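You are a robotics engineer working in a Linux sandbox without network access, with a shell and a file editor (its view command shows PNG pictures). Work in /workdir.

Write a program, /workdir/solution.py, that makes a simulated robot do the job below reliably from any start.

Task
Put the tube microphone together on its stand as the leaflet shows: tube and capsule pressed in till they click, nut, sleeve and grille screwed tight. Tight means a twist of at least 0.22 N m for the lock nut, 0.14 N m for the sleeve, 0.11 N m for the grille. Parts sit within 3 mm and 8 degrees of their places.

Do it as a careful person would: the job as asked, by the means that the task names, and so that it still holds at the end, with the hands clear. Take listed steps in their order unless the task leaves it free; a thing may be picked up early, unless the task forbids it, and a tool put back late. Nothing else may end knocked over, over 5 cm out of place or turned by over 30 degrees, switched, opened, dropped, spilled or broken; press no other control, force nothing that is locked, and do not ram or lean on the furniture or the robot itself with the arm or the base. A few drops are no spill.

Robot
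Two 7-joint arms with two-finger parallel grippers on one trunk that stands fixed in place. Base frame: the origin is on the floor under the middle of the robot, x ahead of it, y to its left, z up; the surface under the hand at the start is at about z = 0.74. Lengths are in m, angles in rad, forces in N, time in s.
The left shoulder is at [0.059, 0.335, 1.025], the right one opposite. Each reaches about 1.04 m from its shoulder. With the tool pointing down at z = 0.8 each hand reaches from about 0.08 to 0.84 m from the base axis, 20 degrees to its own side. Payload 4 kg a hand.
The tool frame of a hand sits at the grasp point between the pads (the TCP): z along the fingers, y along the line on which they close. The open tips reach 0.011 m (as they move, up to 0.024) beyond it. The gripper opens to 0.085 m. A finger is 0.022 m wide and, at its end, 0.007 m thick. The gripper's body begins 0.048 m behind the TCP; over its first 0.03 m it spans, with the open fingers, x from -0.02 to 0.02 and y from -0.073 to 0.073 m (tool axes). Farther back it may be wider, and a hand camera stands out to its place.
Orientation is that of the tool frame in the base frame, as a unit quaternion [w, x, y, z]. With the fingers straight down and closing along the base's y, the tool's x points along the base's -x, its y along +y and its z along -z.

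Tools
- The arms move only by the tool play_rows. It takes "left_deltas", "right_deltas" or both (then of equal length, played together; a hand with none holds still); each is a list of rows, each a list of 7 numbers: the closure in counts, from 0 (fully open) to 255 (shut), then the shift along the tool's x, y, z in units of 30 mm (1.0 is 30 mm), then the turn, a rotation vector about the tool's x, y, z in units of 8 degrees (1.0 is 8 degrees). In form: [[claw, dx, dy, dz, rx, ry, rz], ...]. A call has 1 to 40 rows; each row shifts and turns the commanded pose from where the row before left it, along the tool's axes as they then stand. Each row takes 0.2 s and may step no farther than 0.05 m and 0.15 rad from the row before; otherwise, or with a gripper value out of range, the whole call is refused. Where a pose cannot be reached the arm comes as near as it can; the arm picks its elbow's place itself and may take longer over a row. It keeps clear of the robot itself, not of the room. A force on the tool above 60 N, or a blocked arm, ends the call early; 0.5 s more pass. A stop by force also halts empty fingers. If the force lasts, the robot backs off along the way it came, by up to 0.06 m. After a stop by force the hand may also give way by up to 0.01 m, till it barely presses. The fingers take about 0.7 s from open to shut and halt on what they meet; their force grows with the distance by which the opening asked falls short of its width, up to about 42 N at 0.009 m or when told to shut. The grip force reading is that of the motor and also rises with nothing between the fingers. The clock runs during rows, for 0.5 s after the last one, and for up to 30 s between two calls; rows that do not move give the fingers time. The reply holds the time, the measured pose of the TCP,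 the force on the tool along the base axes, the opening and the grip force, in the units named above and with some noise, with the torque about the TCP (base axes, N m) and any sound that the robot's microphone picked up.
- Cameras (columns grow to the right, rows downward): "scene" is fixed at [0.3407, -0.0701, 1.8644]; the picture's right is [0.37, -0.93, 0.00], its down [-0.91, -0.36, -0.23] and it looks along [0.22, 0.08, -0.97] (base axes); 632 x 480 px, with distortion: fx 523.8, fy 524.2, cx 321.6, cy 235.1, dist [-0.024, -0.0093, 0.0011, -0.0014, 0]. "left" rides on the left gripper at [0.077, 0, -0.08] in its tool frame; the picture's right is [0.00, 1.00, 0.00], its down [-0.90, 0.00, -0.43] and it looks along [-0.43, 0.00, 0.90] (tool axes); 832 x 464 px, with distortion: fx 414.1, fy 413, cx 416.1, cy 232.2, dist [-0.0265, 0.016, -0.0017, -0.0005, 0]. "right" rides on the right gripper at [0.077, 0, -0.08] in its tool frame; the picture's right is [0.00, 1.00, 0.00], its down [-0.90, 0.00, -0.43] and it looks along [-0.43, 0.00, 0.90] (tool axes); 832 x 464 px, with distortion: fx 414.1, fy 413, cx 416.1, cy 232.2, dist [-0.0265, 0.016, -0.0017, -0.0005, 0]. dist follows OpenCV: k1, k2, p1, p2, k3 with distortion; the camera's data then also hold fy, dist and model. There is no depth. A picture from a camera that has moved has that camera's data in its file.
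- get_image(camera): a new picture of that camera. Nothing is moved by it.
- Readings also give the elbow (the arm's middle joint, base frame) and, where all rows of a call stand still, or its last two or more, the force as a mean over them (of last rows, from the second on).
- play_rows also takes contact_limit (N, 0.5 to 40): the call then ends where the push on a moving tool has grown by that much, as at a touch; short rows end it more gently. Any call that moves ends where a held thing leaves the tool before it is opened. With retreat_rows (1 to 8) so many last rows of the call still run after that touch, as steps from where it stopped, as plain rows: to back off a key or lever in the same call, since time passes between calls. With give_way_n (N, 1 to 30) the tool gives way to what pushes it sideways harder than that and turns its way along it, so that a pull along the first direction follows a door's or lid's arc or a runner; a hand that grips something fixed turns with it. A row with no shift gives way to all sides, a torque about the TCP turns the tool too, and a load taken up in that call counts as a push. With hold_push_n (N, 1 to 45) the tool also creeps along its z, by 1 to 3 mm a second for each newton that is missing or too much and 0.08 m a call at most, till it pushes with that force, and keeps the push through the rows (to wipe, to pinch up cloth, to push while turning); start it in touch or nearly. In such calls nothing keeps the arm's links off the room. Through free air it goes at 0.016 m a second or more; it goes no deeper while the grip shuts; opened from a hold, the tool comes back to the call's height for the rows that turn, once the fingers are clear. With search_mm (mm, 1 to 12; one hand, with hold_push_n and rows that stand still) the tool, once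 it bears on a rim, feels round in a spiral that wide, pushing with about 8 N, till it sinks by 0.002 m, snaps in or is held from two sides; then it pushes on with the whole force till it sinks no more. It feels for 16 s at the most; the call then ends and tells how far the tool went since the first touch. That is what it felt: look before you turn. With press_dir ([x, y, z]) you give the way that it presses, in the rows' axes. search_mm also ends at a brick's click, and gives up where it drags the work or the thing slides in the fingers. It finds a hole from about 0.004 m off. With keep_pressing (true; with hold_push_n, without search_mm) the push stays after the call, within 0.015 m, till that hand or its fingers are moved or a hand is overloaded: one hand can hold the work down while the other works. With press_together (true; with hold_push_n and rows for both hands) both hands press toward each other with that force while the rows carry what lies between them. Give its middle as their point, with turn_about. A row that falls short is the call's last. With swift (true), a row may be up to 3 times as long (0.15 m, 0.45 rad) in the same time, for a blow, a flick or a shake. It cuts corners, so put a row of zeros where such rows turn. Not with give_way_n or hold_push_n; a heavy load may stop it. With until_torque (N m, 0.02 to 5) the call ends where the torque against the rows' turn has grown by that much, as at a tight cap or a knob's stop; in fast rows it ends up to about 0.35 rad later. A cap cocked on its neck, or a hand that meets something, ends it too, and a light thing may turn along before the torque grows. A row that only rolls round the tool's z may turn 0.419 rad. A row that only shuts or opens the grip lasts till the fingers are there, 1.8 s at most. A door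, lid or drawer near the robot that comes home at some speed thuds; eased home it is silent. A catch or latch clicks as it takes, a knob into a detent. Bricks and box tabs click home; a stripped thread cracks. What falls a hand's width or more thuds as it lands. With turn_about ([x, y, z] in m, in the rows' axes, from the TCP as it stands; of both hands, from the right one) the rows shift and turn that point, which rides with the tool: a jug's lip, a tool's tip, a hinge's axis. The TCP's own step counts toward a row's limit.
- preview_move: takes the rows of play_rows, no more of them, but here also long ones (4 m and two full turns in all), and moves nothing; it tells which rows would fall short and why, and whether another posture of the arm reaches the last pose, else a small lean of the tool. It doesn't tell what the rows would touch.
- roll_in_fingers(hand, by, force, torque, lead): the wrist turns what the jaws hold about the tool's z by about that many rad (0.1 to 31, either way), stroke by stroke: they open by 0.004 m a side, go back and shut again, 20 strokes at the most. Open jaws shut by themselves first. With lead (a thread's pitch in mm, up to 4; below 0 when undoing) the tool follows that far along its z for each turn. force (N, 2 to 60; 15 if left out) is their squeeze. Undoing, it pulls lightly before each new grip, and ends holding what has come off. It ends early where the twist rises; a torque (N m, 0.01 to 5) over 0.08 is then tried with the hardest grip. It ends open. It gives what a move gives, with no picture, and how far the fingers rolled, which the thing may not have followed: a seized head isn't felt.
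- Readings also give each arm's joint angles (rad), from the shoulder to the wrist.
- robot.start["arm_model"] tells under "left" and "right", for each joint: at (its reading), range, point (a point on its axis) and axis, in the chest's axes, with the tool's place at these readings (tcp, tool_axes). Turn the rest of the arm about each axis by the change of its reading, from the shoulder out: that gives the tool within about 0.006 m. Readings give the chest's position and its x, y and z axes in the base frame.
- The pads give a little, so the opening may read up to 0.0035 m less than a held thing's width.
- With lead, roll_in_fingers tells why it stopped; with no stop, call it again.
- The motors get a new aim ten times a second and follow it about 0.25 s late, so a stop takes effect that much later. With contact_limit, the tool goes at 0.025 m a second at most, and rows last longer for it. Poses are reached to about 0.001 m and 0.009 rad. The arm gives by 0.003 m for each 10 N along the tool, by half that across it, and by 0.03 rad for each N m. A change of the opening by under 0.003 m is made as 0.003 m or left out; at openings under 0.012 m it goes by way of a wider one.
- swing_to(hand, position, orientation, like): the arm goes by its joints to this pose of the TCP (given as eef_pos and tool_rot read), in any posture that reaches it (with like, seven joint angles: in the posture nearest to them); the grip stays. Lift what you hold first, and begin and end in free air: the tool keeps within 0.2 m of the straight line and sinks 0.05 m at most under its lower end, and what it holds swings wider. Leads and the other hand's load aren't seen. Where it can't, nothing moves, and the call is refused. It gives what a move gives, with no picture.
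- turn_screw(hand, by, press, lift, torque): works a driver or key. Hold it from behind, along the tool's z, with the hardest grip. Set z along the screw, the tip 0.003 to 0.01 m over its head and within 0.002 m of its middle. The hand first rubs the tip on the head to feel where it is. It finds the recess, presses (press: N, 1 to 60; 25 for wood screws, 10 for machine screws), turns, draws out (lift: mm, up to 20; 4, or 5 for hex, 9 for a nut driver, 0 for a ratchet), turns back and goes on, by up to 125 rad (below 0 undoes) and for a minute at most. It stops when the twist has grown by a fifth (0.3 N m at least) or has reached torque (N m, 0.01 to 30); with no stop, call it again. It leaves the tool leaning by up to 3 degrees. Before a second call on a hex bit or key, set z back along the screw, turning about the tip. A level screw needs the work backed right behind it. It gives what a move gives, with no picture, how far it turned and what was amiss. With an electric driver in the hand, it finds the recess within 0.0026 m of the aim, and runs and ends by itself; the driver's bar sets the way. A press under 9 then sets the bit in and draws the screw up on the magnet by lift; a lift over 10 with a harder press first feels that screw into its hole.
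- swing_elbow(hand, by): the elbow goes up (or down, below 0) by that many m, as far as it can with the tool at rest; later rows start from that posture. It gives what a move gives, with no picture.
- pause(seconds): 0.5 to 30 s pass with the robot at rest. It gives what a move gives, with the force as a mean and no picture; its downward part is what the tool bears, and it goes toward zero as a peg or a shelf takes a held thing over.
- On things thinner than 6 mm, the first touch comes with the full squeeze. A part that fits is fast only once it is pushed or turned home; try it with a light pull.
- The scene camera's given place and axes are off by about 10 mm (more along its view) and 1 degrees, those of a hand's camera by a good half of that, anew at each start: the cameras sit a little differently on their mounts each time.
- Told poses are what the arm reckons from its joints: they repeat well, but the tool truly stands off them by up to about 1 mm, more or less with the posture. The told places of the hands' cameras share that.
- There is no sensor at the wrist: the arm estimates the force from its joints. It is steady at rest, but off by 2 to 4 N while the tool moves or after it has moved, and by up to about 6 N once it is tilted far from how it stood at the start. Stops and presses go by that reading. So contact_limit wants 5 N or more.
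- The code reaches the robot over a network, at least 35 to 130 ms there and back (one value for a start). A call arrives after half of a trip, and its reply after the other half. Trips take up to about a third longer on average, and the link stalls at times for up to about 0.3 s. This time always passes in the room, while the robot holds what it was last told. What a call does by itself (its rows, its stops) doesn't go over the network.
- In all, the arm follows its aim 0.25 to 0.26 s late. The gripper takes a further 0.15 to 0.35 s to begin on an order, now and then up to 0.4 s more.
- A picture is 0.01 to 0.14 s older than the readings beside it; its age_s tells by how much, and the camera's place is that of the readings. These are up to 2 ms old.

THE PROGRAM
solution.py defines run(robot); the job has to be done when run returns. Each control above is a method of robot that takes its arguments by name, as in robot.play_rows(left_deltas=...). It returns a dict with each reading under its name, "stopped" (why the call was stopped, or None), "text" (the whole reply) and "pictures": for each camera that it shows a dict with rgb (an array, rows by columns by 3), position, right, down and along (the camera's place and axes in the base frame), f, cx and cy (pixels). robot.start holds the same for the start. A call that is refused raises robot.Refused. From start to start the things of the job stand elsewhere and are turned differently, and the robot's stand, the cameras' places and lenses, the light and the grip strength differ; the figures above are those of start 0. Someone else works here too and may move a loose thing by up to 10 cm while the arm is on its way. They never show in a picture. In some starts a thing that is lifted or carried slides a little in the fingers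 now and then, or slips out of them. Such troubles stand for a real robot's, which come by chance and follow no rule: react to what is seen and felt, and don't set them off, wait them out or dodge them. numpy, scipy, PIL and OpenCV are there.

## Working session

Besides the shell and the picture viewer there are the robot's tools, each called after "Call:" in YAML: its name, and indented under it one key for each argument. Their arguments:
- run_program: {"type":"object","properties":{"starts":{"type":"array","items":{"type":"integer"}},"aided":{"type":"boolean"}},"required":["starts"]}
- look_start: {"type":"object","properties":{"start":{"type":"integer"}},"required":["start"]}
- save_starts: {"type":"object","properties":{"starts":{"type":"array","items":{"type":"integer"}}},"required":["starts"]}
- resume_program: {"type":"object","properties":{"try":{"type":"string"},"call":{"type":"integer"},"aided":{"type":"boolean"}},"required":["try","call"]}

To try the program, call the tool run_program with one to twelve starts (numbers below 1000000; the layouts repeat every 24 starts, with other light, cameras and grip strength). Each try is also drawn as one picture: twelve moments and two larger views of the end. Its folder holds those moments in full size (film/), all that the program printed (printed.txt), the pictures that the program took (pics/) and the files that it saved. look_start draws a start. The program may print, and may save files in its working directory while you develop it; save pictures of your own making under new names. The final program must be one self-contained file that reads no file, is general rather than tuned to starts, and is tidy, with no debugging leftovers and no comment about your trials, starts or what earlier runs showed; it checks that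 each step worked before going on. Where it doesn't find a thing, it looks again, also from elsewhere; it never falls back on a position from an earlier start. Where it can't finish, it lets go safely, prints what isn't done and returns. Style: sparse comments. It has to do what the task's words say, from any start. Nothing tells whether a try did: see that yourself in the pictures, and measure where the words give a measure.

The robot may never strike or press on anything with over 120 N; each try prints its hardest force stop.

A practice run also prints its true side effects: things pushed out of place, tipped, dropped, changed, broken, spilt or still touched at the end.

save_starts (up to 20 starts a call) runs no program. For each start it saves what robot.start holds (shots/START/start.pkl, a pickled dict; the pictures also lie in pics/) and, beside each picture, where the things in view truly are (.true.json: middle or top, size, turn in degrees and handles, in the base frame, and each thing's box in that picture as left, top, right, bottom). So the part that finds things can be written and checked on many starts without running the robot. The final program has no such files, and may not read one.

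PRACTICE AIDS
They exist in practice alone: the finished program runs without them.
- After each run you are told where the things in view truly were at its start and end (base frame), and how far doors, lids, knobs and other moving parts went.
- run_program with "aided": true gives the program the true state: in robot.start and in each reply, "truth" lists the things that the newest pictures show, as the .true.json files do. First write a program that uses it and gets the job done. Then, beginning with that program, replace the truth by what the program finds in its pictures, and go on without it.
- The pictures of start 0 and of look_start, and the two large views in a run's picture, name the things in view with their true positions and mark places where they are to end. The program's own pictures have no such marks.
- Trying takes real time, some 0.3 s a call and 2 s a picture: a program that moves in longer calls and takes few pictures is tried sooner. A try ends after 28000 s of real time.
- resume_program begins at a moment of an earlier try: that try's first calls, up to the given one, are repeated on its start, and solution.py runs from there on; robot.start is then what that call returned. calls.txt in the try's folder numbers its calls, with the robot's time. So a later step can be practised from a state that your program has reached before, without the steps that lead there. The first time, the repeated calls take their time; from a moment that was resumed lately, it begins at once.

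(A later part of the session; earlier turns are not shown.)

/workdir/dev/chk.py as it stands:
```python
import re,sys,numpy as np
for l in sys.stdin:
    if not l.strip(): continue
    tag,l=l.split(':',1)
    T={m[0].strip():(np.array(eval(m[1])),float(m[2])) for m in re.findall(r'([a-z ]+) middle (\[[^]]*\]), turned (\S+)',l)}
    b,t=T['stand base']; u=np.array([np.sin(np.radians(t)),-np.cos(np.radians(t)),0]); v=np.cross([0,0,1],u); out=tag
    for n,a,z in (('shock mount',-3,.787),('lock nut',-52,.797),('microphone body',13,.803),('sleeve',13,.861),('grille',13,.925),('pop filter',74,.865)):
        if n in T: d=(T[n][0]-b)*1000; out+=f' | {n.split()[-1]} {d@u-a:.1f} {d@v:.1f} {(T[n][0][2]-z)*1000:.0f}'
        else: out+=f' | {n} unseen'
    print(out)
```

View /workdir/pics/a.png

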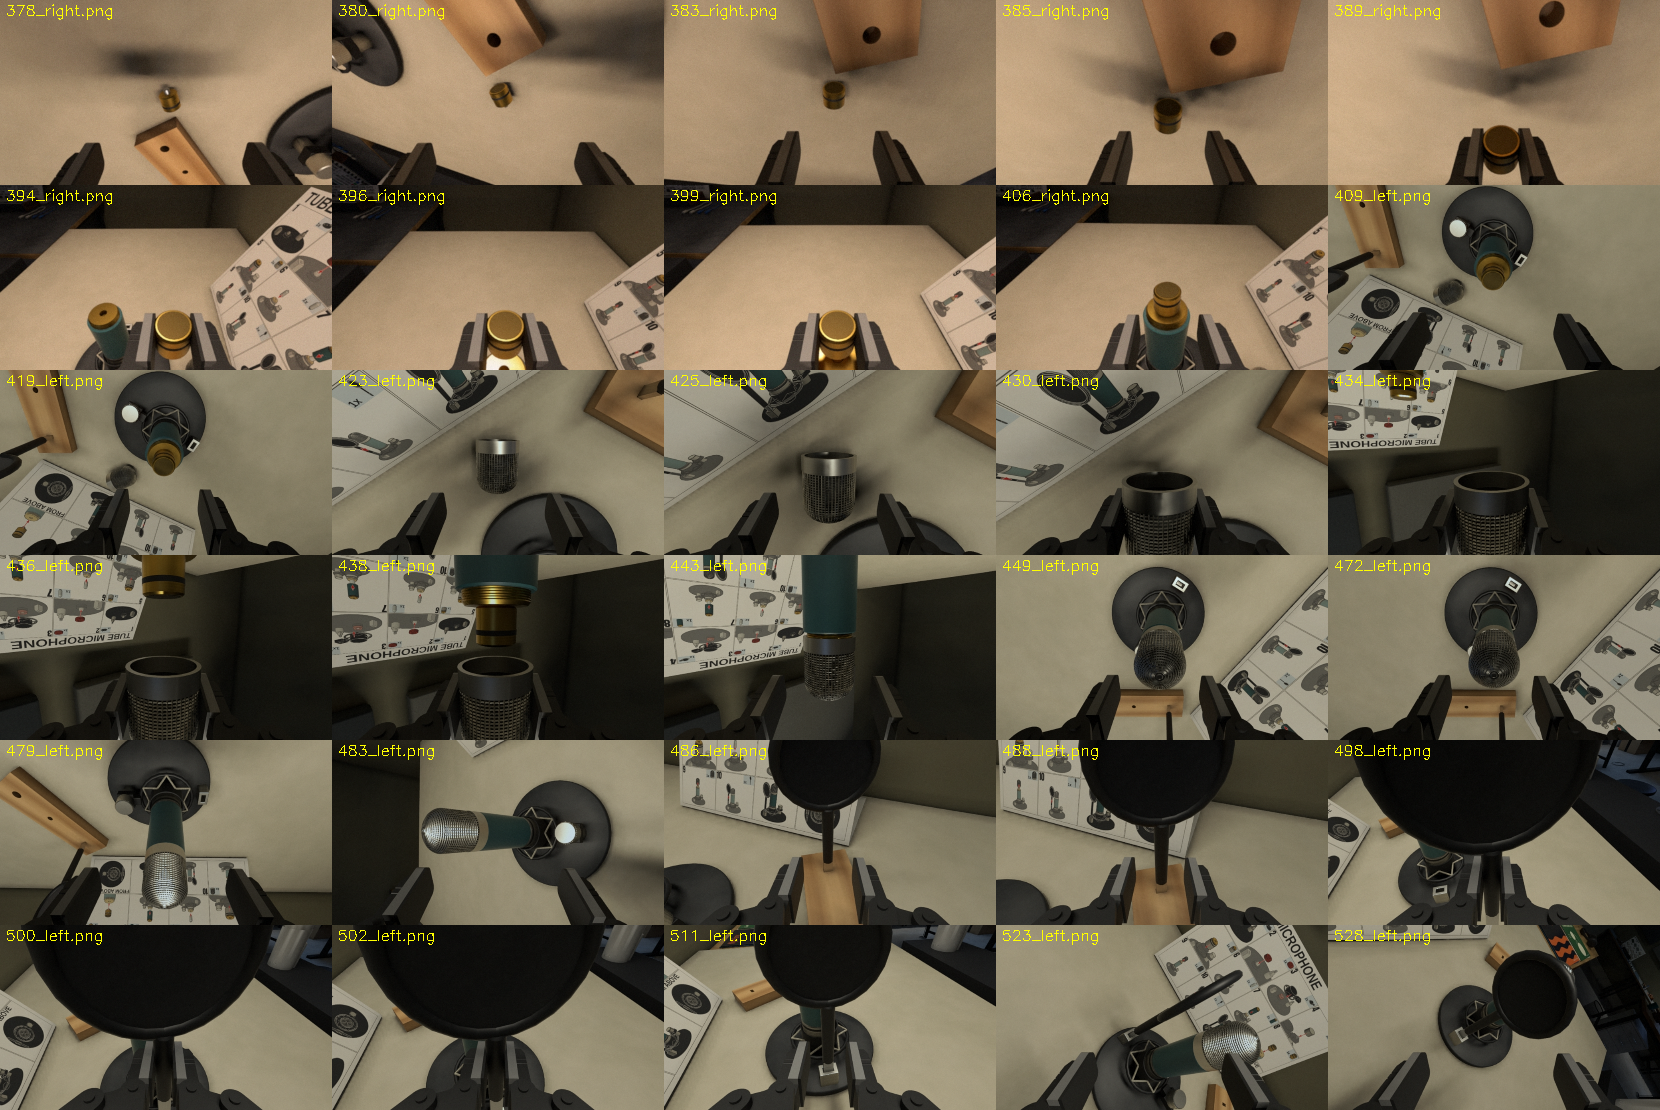

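Call:
run_program:
  starts: [800,801,802,803,804,805]

```text
start 800: the program ran to its end; ended at 3748 s after 1029 calls; force stops 0; side effects: mc grille on the floor; picture: runs/057_start800/film.png
truly, at the start (base frame, m): stand base middle [0.525, 0.227, 0.768], turned 90.0 degrees; rubber ring middle [0.738, 0.437, 0.745], turned -31.0 degrees; shock mount middle [0.704, 0.308, 0.751], turned 12.0 degrees; microphone body middle [0.683, 0.172, 0.763], turned 122.0 degrees; pop filter middle [0.79, -0.153, 0.851], turned -86.0 degrees; lock nut middle [0.679, 0.467, 0.749], turned -72.0 degrees; vacuum tube middle [0.503, -0.085, 0.75], turned -117.0 degrees; sleeve middle [0.625, 0.056, 0.763], turned 79.0 degrees; capsule middle [0.527, 0.039, 0.752], turned -178.0 degrees; grille middle [0.68, -0.05, 0.763], turned -42.0 degrees; parts holder middle [0.72, -0.157, 0.752], turned -86.0 degrees
truly, at the end (base frame, m): stand base middle [0.553, 0.038, 0.768], turned -32.0 degrees; shock mount middle [0.557, 0.039, 0.787], turned -29.0 degrees; microphone body middle [0.778, 0.128, 0.763], turned -173.0 degrees; pop filter middle [0.79, -0.153, 0.851], turned -86.0 degrees; lock nut middle [0.58, 0.082, 0.798], turned -143.0 degrees; sleeve middle [0.785, 0.07, 0.763], turned 8.0 degrees; capsule middle [0.792, 0.02, 0.763], turned 8.0 degrees; grille middle [0.223, -0.662, 0.023], turned -123.0 degrees
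grille: the right hand did not get to its place: stopped in row 1 (right hand): the force on the tool changed by as much as was asked; the commanded pose now lies on the row's line, as far along as the tool got; trying again
grille: it is not where it was; trying again
grille: the right hand did not get to its place: stopped in row 3 (right hand): the force on the tool changed by as much as was asked; the commanded pose now lies on the row's line, as far along as the tool got; trying again
grille: it is not where it was; trying again
grille: it is not where it was; trying again
grille: the left hand cannot reach its place; trying again
grille: it is not where it was; trying again
grille: it is not where it was; trying again
grille: it is not where it was; trying again
grille: no way to grip it; trying again
grille: it is not where it was; trying again
grille: the right hand did not get to its place: stopped in row 3 (right hand): the force on the tool changed by as much as was asked; the commanded pose now lies on the row's line, as far along as the tool got; trying again
Stopped: no success with the grille
Not done: grille screwed tight; pop filter in its socket

start 801: the program ran to its end; ended at 1153 s after 400 calls; force stops 0; side effects: none; picture: runs/057_start801/film.png
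truly, at the start (base frame, m): stand base middle [0.53, 0.069, 0.768], turned -93.0 degrees; rubber ring middle [0.521, 0.306, 0.745], turned 41.0 degrees; shock mount middle [0.707, 0.312, 0.751], turned -88.0 degrees; microphone body middle [0.39, 0.305, 0.763], turned -170.0 degrees; pop filter middle [0.823, -0.186, 0.851], turned -93.0 degrees; lock nut middle [0.515, 0.245, 0.749], turned 96.0 degrees; vacuum tube middle [0.678, -0.076, 0.75], turned -69.0 degrees; sleeve middle [0.699, 0.088, 0.763], turned -159.0 degrees; capsule middle [0.589, -0.274, 0.752], turned 149.0 degrees; grille middle [0.523, -0.124, 0.763], turned 101.0 degrees
truly, at the end (base frame, m): stand base middle [0.467, 0.111, 0.768], turned -93.0 degrees; shock mount middle [0.47, 0.111, 0.787], turned -93.0 degrees; microphone body middle [0.455, 0.112, 0.803], turned 85.0 degrees; pop filter middle [0.394, 0.116, 0.865], turned -93.0 degrees; lock nut middle [0.519, 0.109, 0.797], turned -109.0 degrees; sleeve middle [0.455, 0.112, 0.861], turned -93.0 degrees; grille middle [0.455, 0.112, 0.925], turned -135.0 degrees
nut: the left arm was stopped: stopped (left hand): the held thing left the tool; the commanded pose is now the measured one; trying again
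The microphone is assembled.

start 802: the program ran to its end; ended at 1064 s after 353 calls; force stops 0; side effects: none; picture: runs/057_start802/film.png
truly, at the start (base frame, m): stand base middle [0.647, 0.102, 0.768], turned -92.0 degrees; rubber ring middle [0.487, 0.388, 0.745], turned -2.0 degrees; shock mount middle [0.43, 0.043, 0.751], turned -108.0 degrees; microphone body middle [0.659, 0.449, 0.763], turned -85.0 degrees; pop filter middle [0.664, -0.189, 0.851], turned -91.0 degrees; lock nut middle [0.641, 0.308, 0.749], turned -84.0 degrees; vacuum tube middle [0.597, -0.278, 0.75], turned 79.0 degrees; sleeve middle [0.686, -0.06, 0.763], turned 82.0 degrees; capsule middle [0.594, -0.074, 0.752], turned -41.0 degrees; grille middle [0.46, -0.1, 0.763], turned 175.0 degrees; parts holder middle [0.594, -0.187, 0.752], turned -91.0 degrees
truly, at the end (base frame, m): stand base middle [0.648, 0.101, 0.768], turned -92.0 degrees; shock mount middle [0.651, 0.101, 0.787], turned -92.0 degrees; microphone body middle [0.636, 0.101, 0.803], turned -141.0 degrees; pop filter middle [0.574, 0.104, 0.865], turned -92.0 degrees; lock nut middle [0.7, 0.1, 0.797], turned 13.0 degrees; sleeve middle [0.636, 0.101, 0.861], turned 167.0 degrees; grille middle [0.636, 0.101, 0.925], turned 91.0 degrees
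The microphone is assembled.

start 803: the program ran to its end; ended at 1063 s after 362 calls; force stops 0; side effects: none; picture: runs/057_start803/film.png
truly, at the start (base frame, m): stand base middle [0.614, 0.109, 0.768], turned -92.0 degrees; rubber ring middle [0.763, 0.346, 0.745], turned 19.0 degrees; shock mount middle [0.647, 0.28, 0.751], turned -96.0 degrees; microphone body middle [0.463, 0.403, 0.763], turned -78.0 degrees; pop filter middle [0.669, -0.179, 0.851], turned -67.0 degrees; lock nut middle [0.55, 0.406, 0.749], turned 157.0 degrees; vacuum tube middle [0.471, 0.03, 0.75], turned 139.0 degrees; sleeve middle [0.729, -0.077, 0.763], turned 109.0 degrees; capsule middle [0.486, -0.239, 0.752], turned 48.0 degrees; grille middle [0.611, -0.044, 0.763], turned 42.0 degrees; parts holder middle [0.604, -0.207, 0.752], turned -67.0 degrees
truly, at the end (base frame, m): stand base middle [0.615, 0.109, 0.768], turned -92.0 degrees; shock mount middle [0.618, 0.108, 0.787], turned -92.0 degrees; microphone body middle [0.603, 0.109, 0.803], turned -146.0 degrees; pop filter middle [0.542, 0.111, 0.865], turned -92.0 degrees; lock nut middle [0.667, 0.107, 0.797], turned -105.0 degrees; sleeve middle [0.603, 0.109, 0.861], turned -151.0 degrees; grille middle [0.603, 0.109, 0.925], turned -117.0 degrees
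The microphone is assembled.

start 804: the program ran to its end; ended at 1275 s after 437 calls; force stops 0; side effects: none; picture: runs/057_start804/film.png
truly, at the start (base frame, m): stand base middle [0.695, 0.112, 0.768], turned -96.0 degrees; rubber ring middle [0.716, -0.079, 0.745], turned 5.0 degrees; shock mount middle [0.727, 0.296, 0.751], turned -80.0 degrees; microphone body middle [0.827, 0.406, 0.763], turned -142.0 degrees; pop filter middle [0.725, -0.182, 0.851], turned -99.0 degrees; lock nut middle [0.532, 0.261, 0.749], turned -104.0 degrees; vacuum tube middle [0.545, 0.13, 0.75], turned 177.0 degrees; sleeve middle [0.836, -0.188, 0.763], turned 100.0 degrees; capsule middle [0.642, -0.26, 0.752], turned 81.0 degrees; grille middle [0.506, -0.022, 0.763], turned 84.0 degrees; parts holder middle [0.656, -0.171, 0.752], turned -99.0 degrees
truly, at the end (base frame, m): stand base middle [0.695, 0.112, 0.768], turned -96.0 degrees; shock mount middle [0.698, 0.111, 0.787], turned -95.0 degrees; microphone body middle [0.683, 0.113, 0.803], turned 167.0 degrees; pop filter middle [0.622, 0.119, 0.865], turned -95.0 degrees; lock nut middle [0.747, 0.107, 0.797], turned -70.0 degrees; sleeve middle [0.683, 0.113, 0.861], turned 86.0 degrees; grille middle [0.683, 0.113, 0.925], turned -156.0 degrees
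mount: it is not where it was; trying again
The microphone is assembled.

start 805: the program ran to its end; ended at 1224 s after 447 calls; force stops 0; side effects: none; picture: runs/057_start805/film.png
truly, at the start (base frame, m): stand base middle [0.685, 0.095, 0.768], turned -90.0 degrees; rubber ring middle [0.665, 0.276, 0.745], turned 35.0 degrees; shock mount middle [0.672, 0.437, 0.751], turned -171.0 degrees; microphone body middle [0.505, 0.341, 0.763], turned 93.0 degrees; pop filter middle [0.775, -0.25, 0.851], turned -114.0 degrees; lock nut middle [0.753, 0.229, 0.749], turned 79.0 degrees; vacuum tube middle [0.551, -0.022, 0.75], turned 113.0 degrees; sleeve middle [0.676, -0.093, 0.763], turned -129.0 degrees; capsule middle [0.54, -0.177, 0.752], turned -32.0 degrees; grille middle [0.557, 0.23, 0.763], turned 150.0 degrees; parts holder middle [0.711, -0.221, 0.752], turned -114.0 degrees
truly, at the end (base frame, m): stand base middle [0.686, 0.095, 0.768], turned -90.0 degrees; shock mount middle [0.689, 0.094, 0.787], turned -89.0 degrees; microphone body middle [0.673, 0.094, 0.803], turned 55.0 degrees; pop filter middle [0.611, 0.096, 0.865], turned -90.0 degrees; lock nut middle [0.738, 0.095, 0.798], turned 55.0 degrees; sleeve middle [0.672, 0.094, 0.861], turned 163.0 degrees; grille middle [0.672, 0.094, 0.925], turned -157.0 degrees
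The microphone is assembled.
```

```bash
cd /workdir && python3 dev/chk.py <<'E'
801: stand base middle [0.467, 0.111, 0.768], turned -93.0 degrees; shock mount middle [0.47, 0.111, 0.787], turned -93.0 degrees; microphone body middle [0.455, 0.112, 0.803], turned 85.0 degrees; pop filter middle [0.394, 0.116, 0.865], turned -93.0 degrees; lock nut middle [0.519, 0.109, 0.797], turned -109.0 degrees; sleeve middle [0.455, 0.112, 0.861], turned -93.0 degrees; grille middle [0.455, 0.112, 0.925], turned -135.0 degrees
802: stand base middle [0.648, 0.101, 0.768], turned -92.0 degrees; shock mount middle [0.651, 0.101, 0.787], turned -92.0 degrees; microphone body middle [0.636, 0.101, 0.803], turned -141.0 degrees; pop filter middle [0.574, 0.104, 0.865], turned -92.0 degrees; lock nut middle [0.7, 0.1, 0.797], turned 13.0 degrees; sleeve middle [0.636, 0.101, 0.861], turned 167.0 degrees; grille middle [0.636, 0.101, 0.925], turned 91.0 degrees
803: stand base middle [0.615, 0.109, 0.768], turned -92.0 degrees; shock mount middle [0.618, 0.108, 0.787], turned -92.0 degrees; microphone body middle [0.603, 0.109, 0.803], turned -146.0 degrees; pop filter middle [0.542, 0.111, 0.865], turned -92.0 degrees; lock nut middle [0.667, 0.107, 0.797], turned -105.0 degrees; sleeve middle [0.603, 0.109, 0.861], turned -151.0 degrees; grille middle [0.603, 0.109, 0.925], turned -117.0 degrees
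804: stand base middle [0.695, 0.112, 0.768], turned -96.0 degrees; shock mount middle [0.698, 0.111, 0.787], turned -95.0 degrees; microphone body middle [0.683, 0.113, 0.803], turned 167.0 degrees; pop filter middle [0.622, 0.119, 0.865], turned -95.0 degrees; lock nut middle [0.747, 0.107, 0.797], turned -70.0 degrees; sleeve middle [0.683, 0.113, 0.861], turned 86.0 degrees; grille middle [0.683, 0.113, 0.925], turned -156.0 degrees
805: stand base middle [0.686, 0.095, 0.768], turned -90.0 degrees; shock mount middle [0.689, 0.094, 0.787], turned -89.0 degrees; microphone body middle [0.673, 0.094, 0.803], turned 55.0 degrees; pop filter middle [0.611, 0.096, 0.865], turned -90.0 degrees; lock nut middle [0.738, 0.095, 0.798], turned 55.0 degrees; sleeve middle [0.672, 0.094, 0.861], turned 163.0 degrees; grille middle [0.672, 0.094, 0.925], turned -157.0 degrees
E
ls runs/057_start800/pics/*.png | sed 's/.*\///;s/.png//' | tr '\n' ' '
```

```text
801 | mount 0.0 -0.2 0 | nut -0.0 -0.7 0 | body -1.0 -0.4 0 | sleeve -1.0 -0.4 0 | grille -1.0 -0.4 0 | filter -0.8 -1.2 0
802 | mount 0.0 -0.1 0 | nut -0.0 -0.8 0 | body -1.0 0.4 0 | sleeve -1.0 0.4 0 | grille -1.0 0.4 0 | filter 0.1 -0.4 0
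803 | mount -0.0 0.9 0 | nut -0.0 0.2 0 | body -1.0 0.4 0 | sleeve -1.0 0.4 0 | grille -1.0 0.4 0 | filter -1.0 0.5 0
804 | mount -0.1 0.7 0 | nut -0.2 -0.5 0 | body -1.0 0.3 0 | sleeve -1.0 0.3 0 | grille -1.0 0.3 0 | filter -0.7 0.7 0
805 | mount 0.0 1.0 0 | nut 0.0 0.0 1 | body 0.0 1.0 0 | sleeve 1.0 1.0 0 | grille 1.0 1.0 0 | filter 1.0 -1.0 0
000_left 000_right 000_scene 004_left 006_left 011_left 017_right 019_right 022_right 025_right 028_right 032_right 037_left 040_left 044_left 048_left 050_left 058_left 060_left 063_left 068_left 072_left 075_left 082_left 084_left 086_left 092_left 095_left 097_left 1003_right 1005_right 1007_right 1009_right 1012_right 1015_right 1020_left 1022_left 1025_left 1029_right 1032_right 1034_right 1036_right 1038_right 103_left 1042_left 1044_left 1046_left 1050_right 1052_right 1054_right 1056_right 1058_right 105_left 1062_left 1064_left 1066_left 1070_right 1072_right 1074_right 1076_right 1078_right 107_left 1080_right 1082_right 1086_right 1088_right 1090_right 113_left 117_left 142_left 146_left 148_left 153_left 155_left 158_left 164_left 169_left 171_left 175_left 177_left 181_left 185_left 187_left 191_left 198_left 205_left 207_left 211_left 214_left 216_left 218_left 224_left 230_left 252_left 256_left 258_left 262_left 264_left 266_left 268_left 276_left 283_right 286_right 290_right 294_right 299_right 311_left 313_left 317_left 319_left 322_left 324_left 328_left 330_left 334_left 338_right 340_right 342_right 345_right 348_right 351_left 353_left 355_left 359_right 361_right 363_right 366_right 368_right 372_left 374_left 376_left 380_right 382_right 384_right 387_right 390_right 393_right 396_right 400_right 402_right 405_right 410_right 414_right 416_right 418_right 421_right 424_left 426_left 429_left 433_right 435_right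 437_right 440_right 442_right 444_right 447_right 451_left 453_left 455_left 460_right 462_right 464_right 466_right 468_right 470_right 472_right 477_left 479_left 481_left 485_right 487_right 489_right 491_right 493_right 495_right 499_right 506_left 508_left 510_left 514_left 516_left 519_left 521_left 525_right 527_right 530_left 532_left 535_left 539_right 542_right 544_right 546_right 548_right 551_left 553_left 555_left 559_right 561_right 563_right 566_right 568_right 571_right 573_right 577_left 579_left 581_left 585_right 587_right 589_right 592_right 596_right 603_left 605_left 615_left 617_left 619_left 626_right 631_right 633_right 635_right 639_right 643_left 646_left 648_left 650_left 653_left 658_right 660_right 662_right 664_right 666_right 668_right 670_right 673_left 675_left 677_left 681_right 683_right 686_right 688_right 690_right 694_left 696_left 698_left 702_right 704_right 706_right 708_right 711_right 713_right 716_right 720_right 722_right 728_left 733_left 737_left 739_left 741_left 744_left 746_left 749_left 751_left 753_left 756_left 760_right 762_right 764_right 767_right 769_right 771_right 773_right 777_left 779_left 781_left 785_right 787_right 789_right 791_right 793_right 795_right 799_right 804_left 806_left 808_left 812_right 815_right 817_right 819_right 821_right 826_left 831_left 840_left 842_left 845_left 848_left 850_left 854_left 858_right 860_right 862_right 864_right 866_right 869_left 871_left 873_left 877_right 879_right 881_right 883_right 885_right 889_left 891_left 893_left 898_right 900_right 902_right 904_right 906_right 909_right 914_left 917_left 919_left 921_left 924_left 928_right 930_right 932_right 935_right 938_right 940_right 942_right 946_left 948_left 950_left 954_right 956_right 958_right 960_right 962_right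 964_right 966_right 969_left 971_left 973_left 977_right 979_right 981_right 984_right 987_right 993_left 999_right 
```

View /workdir/runs/057_start800/film.png

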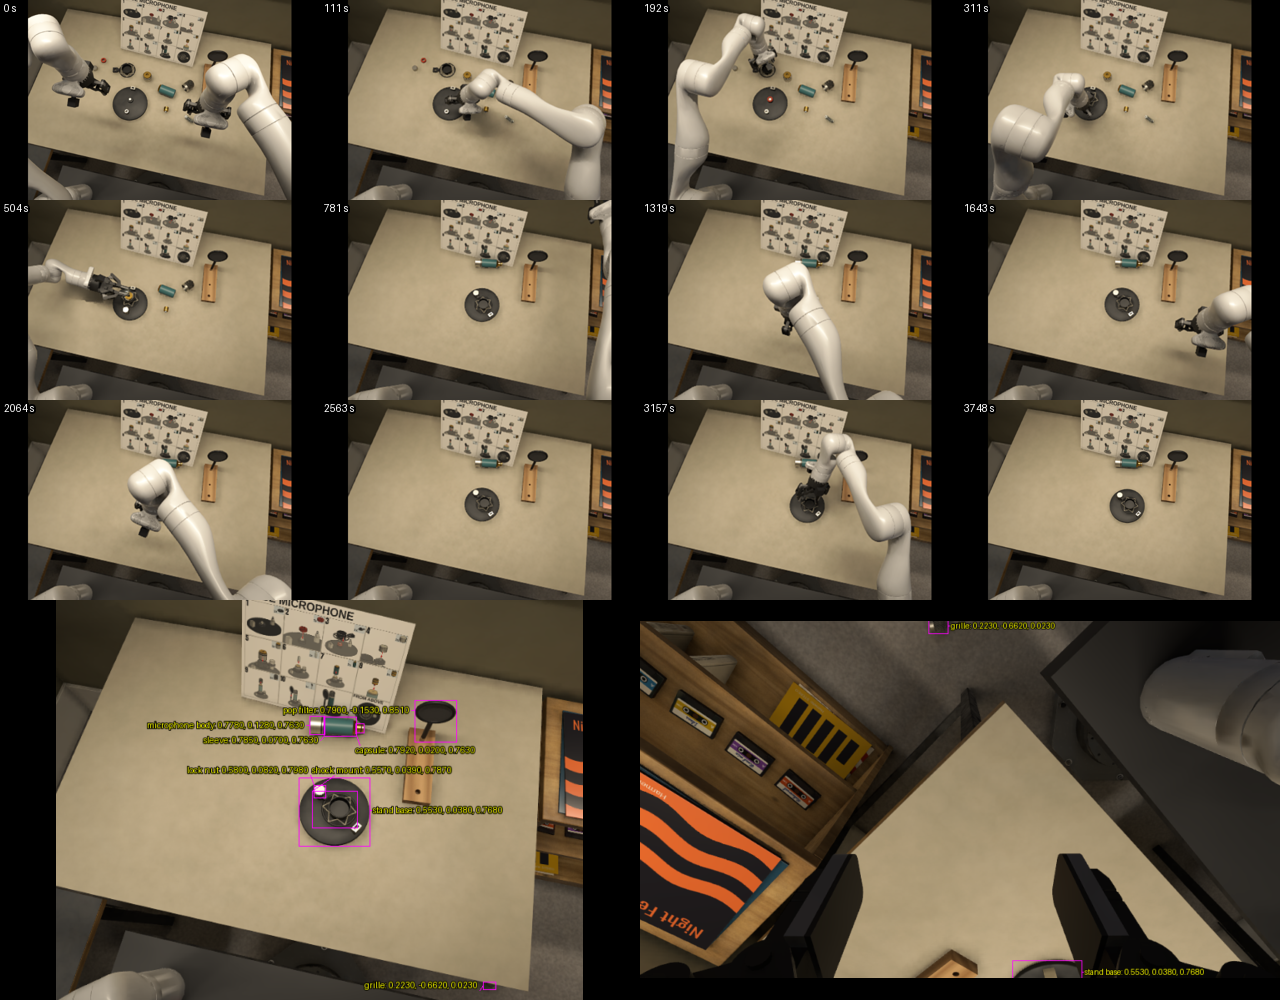

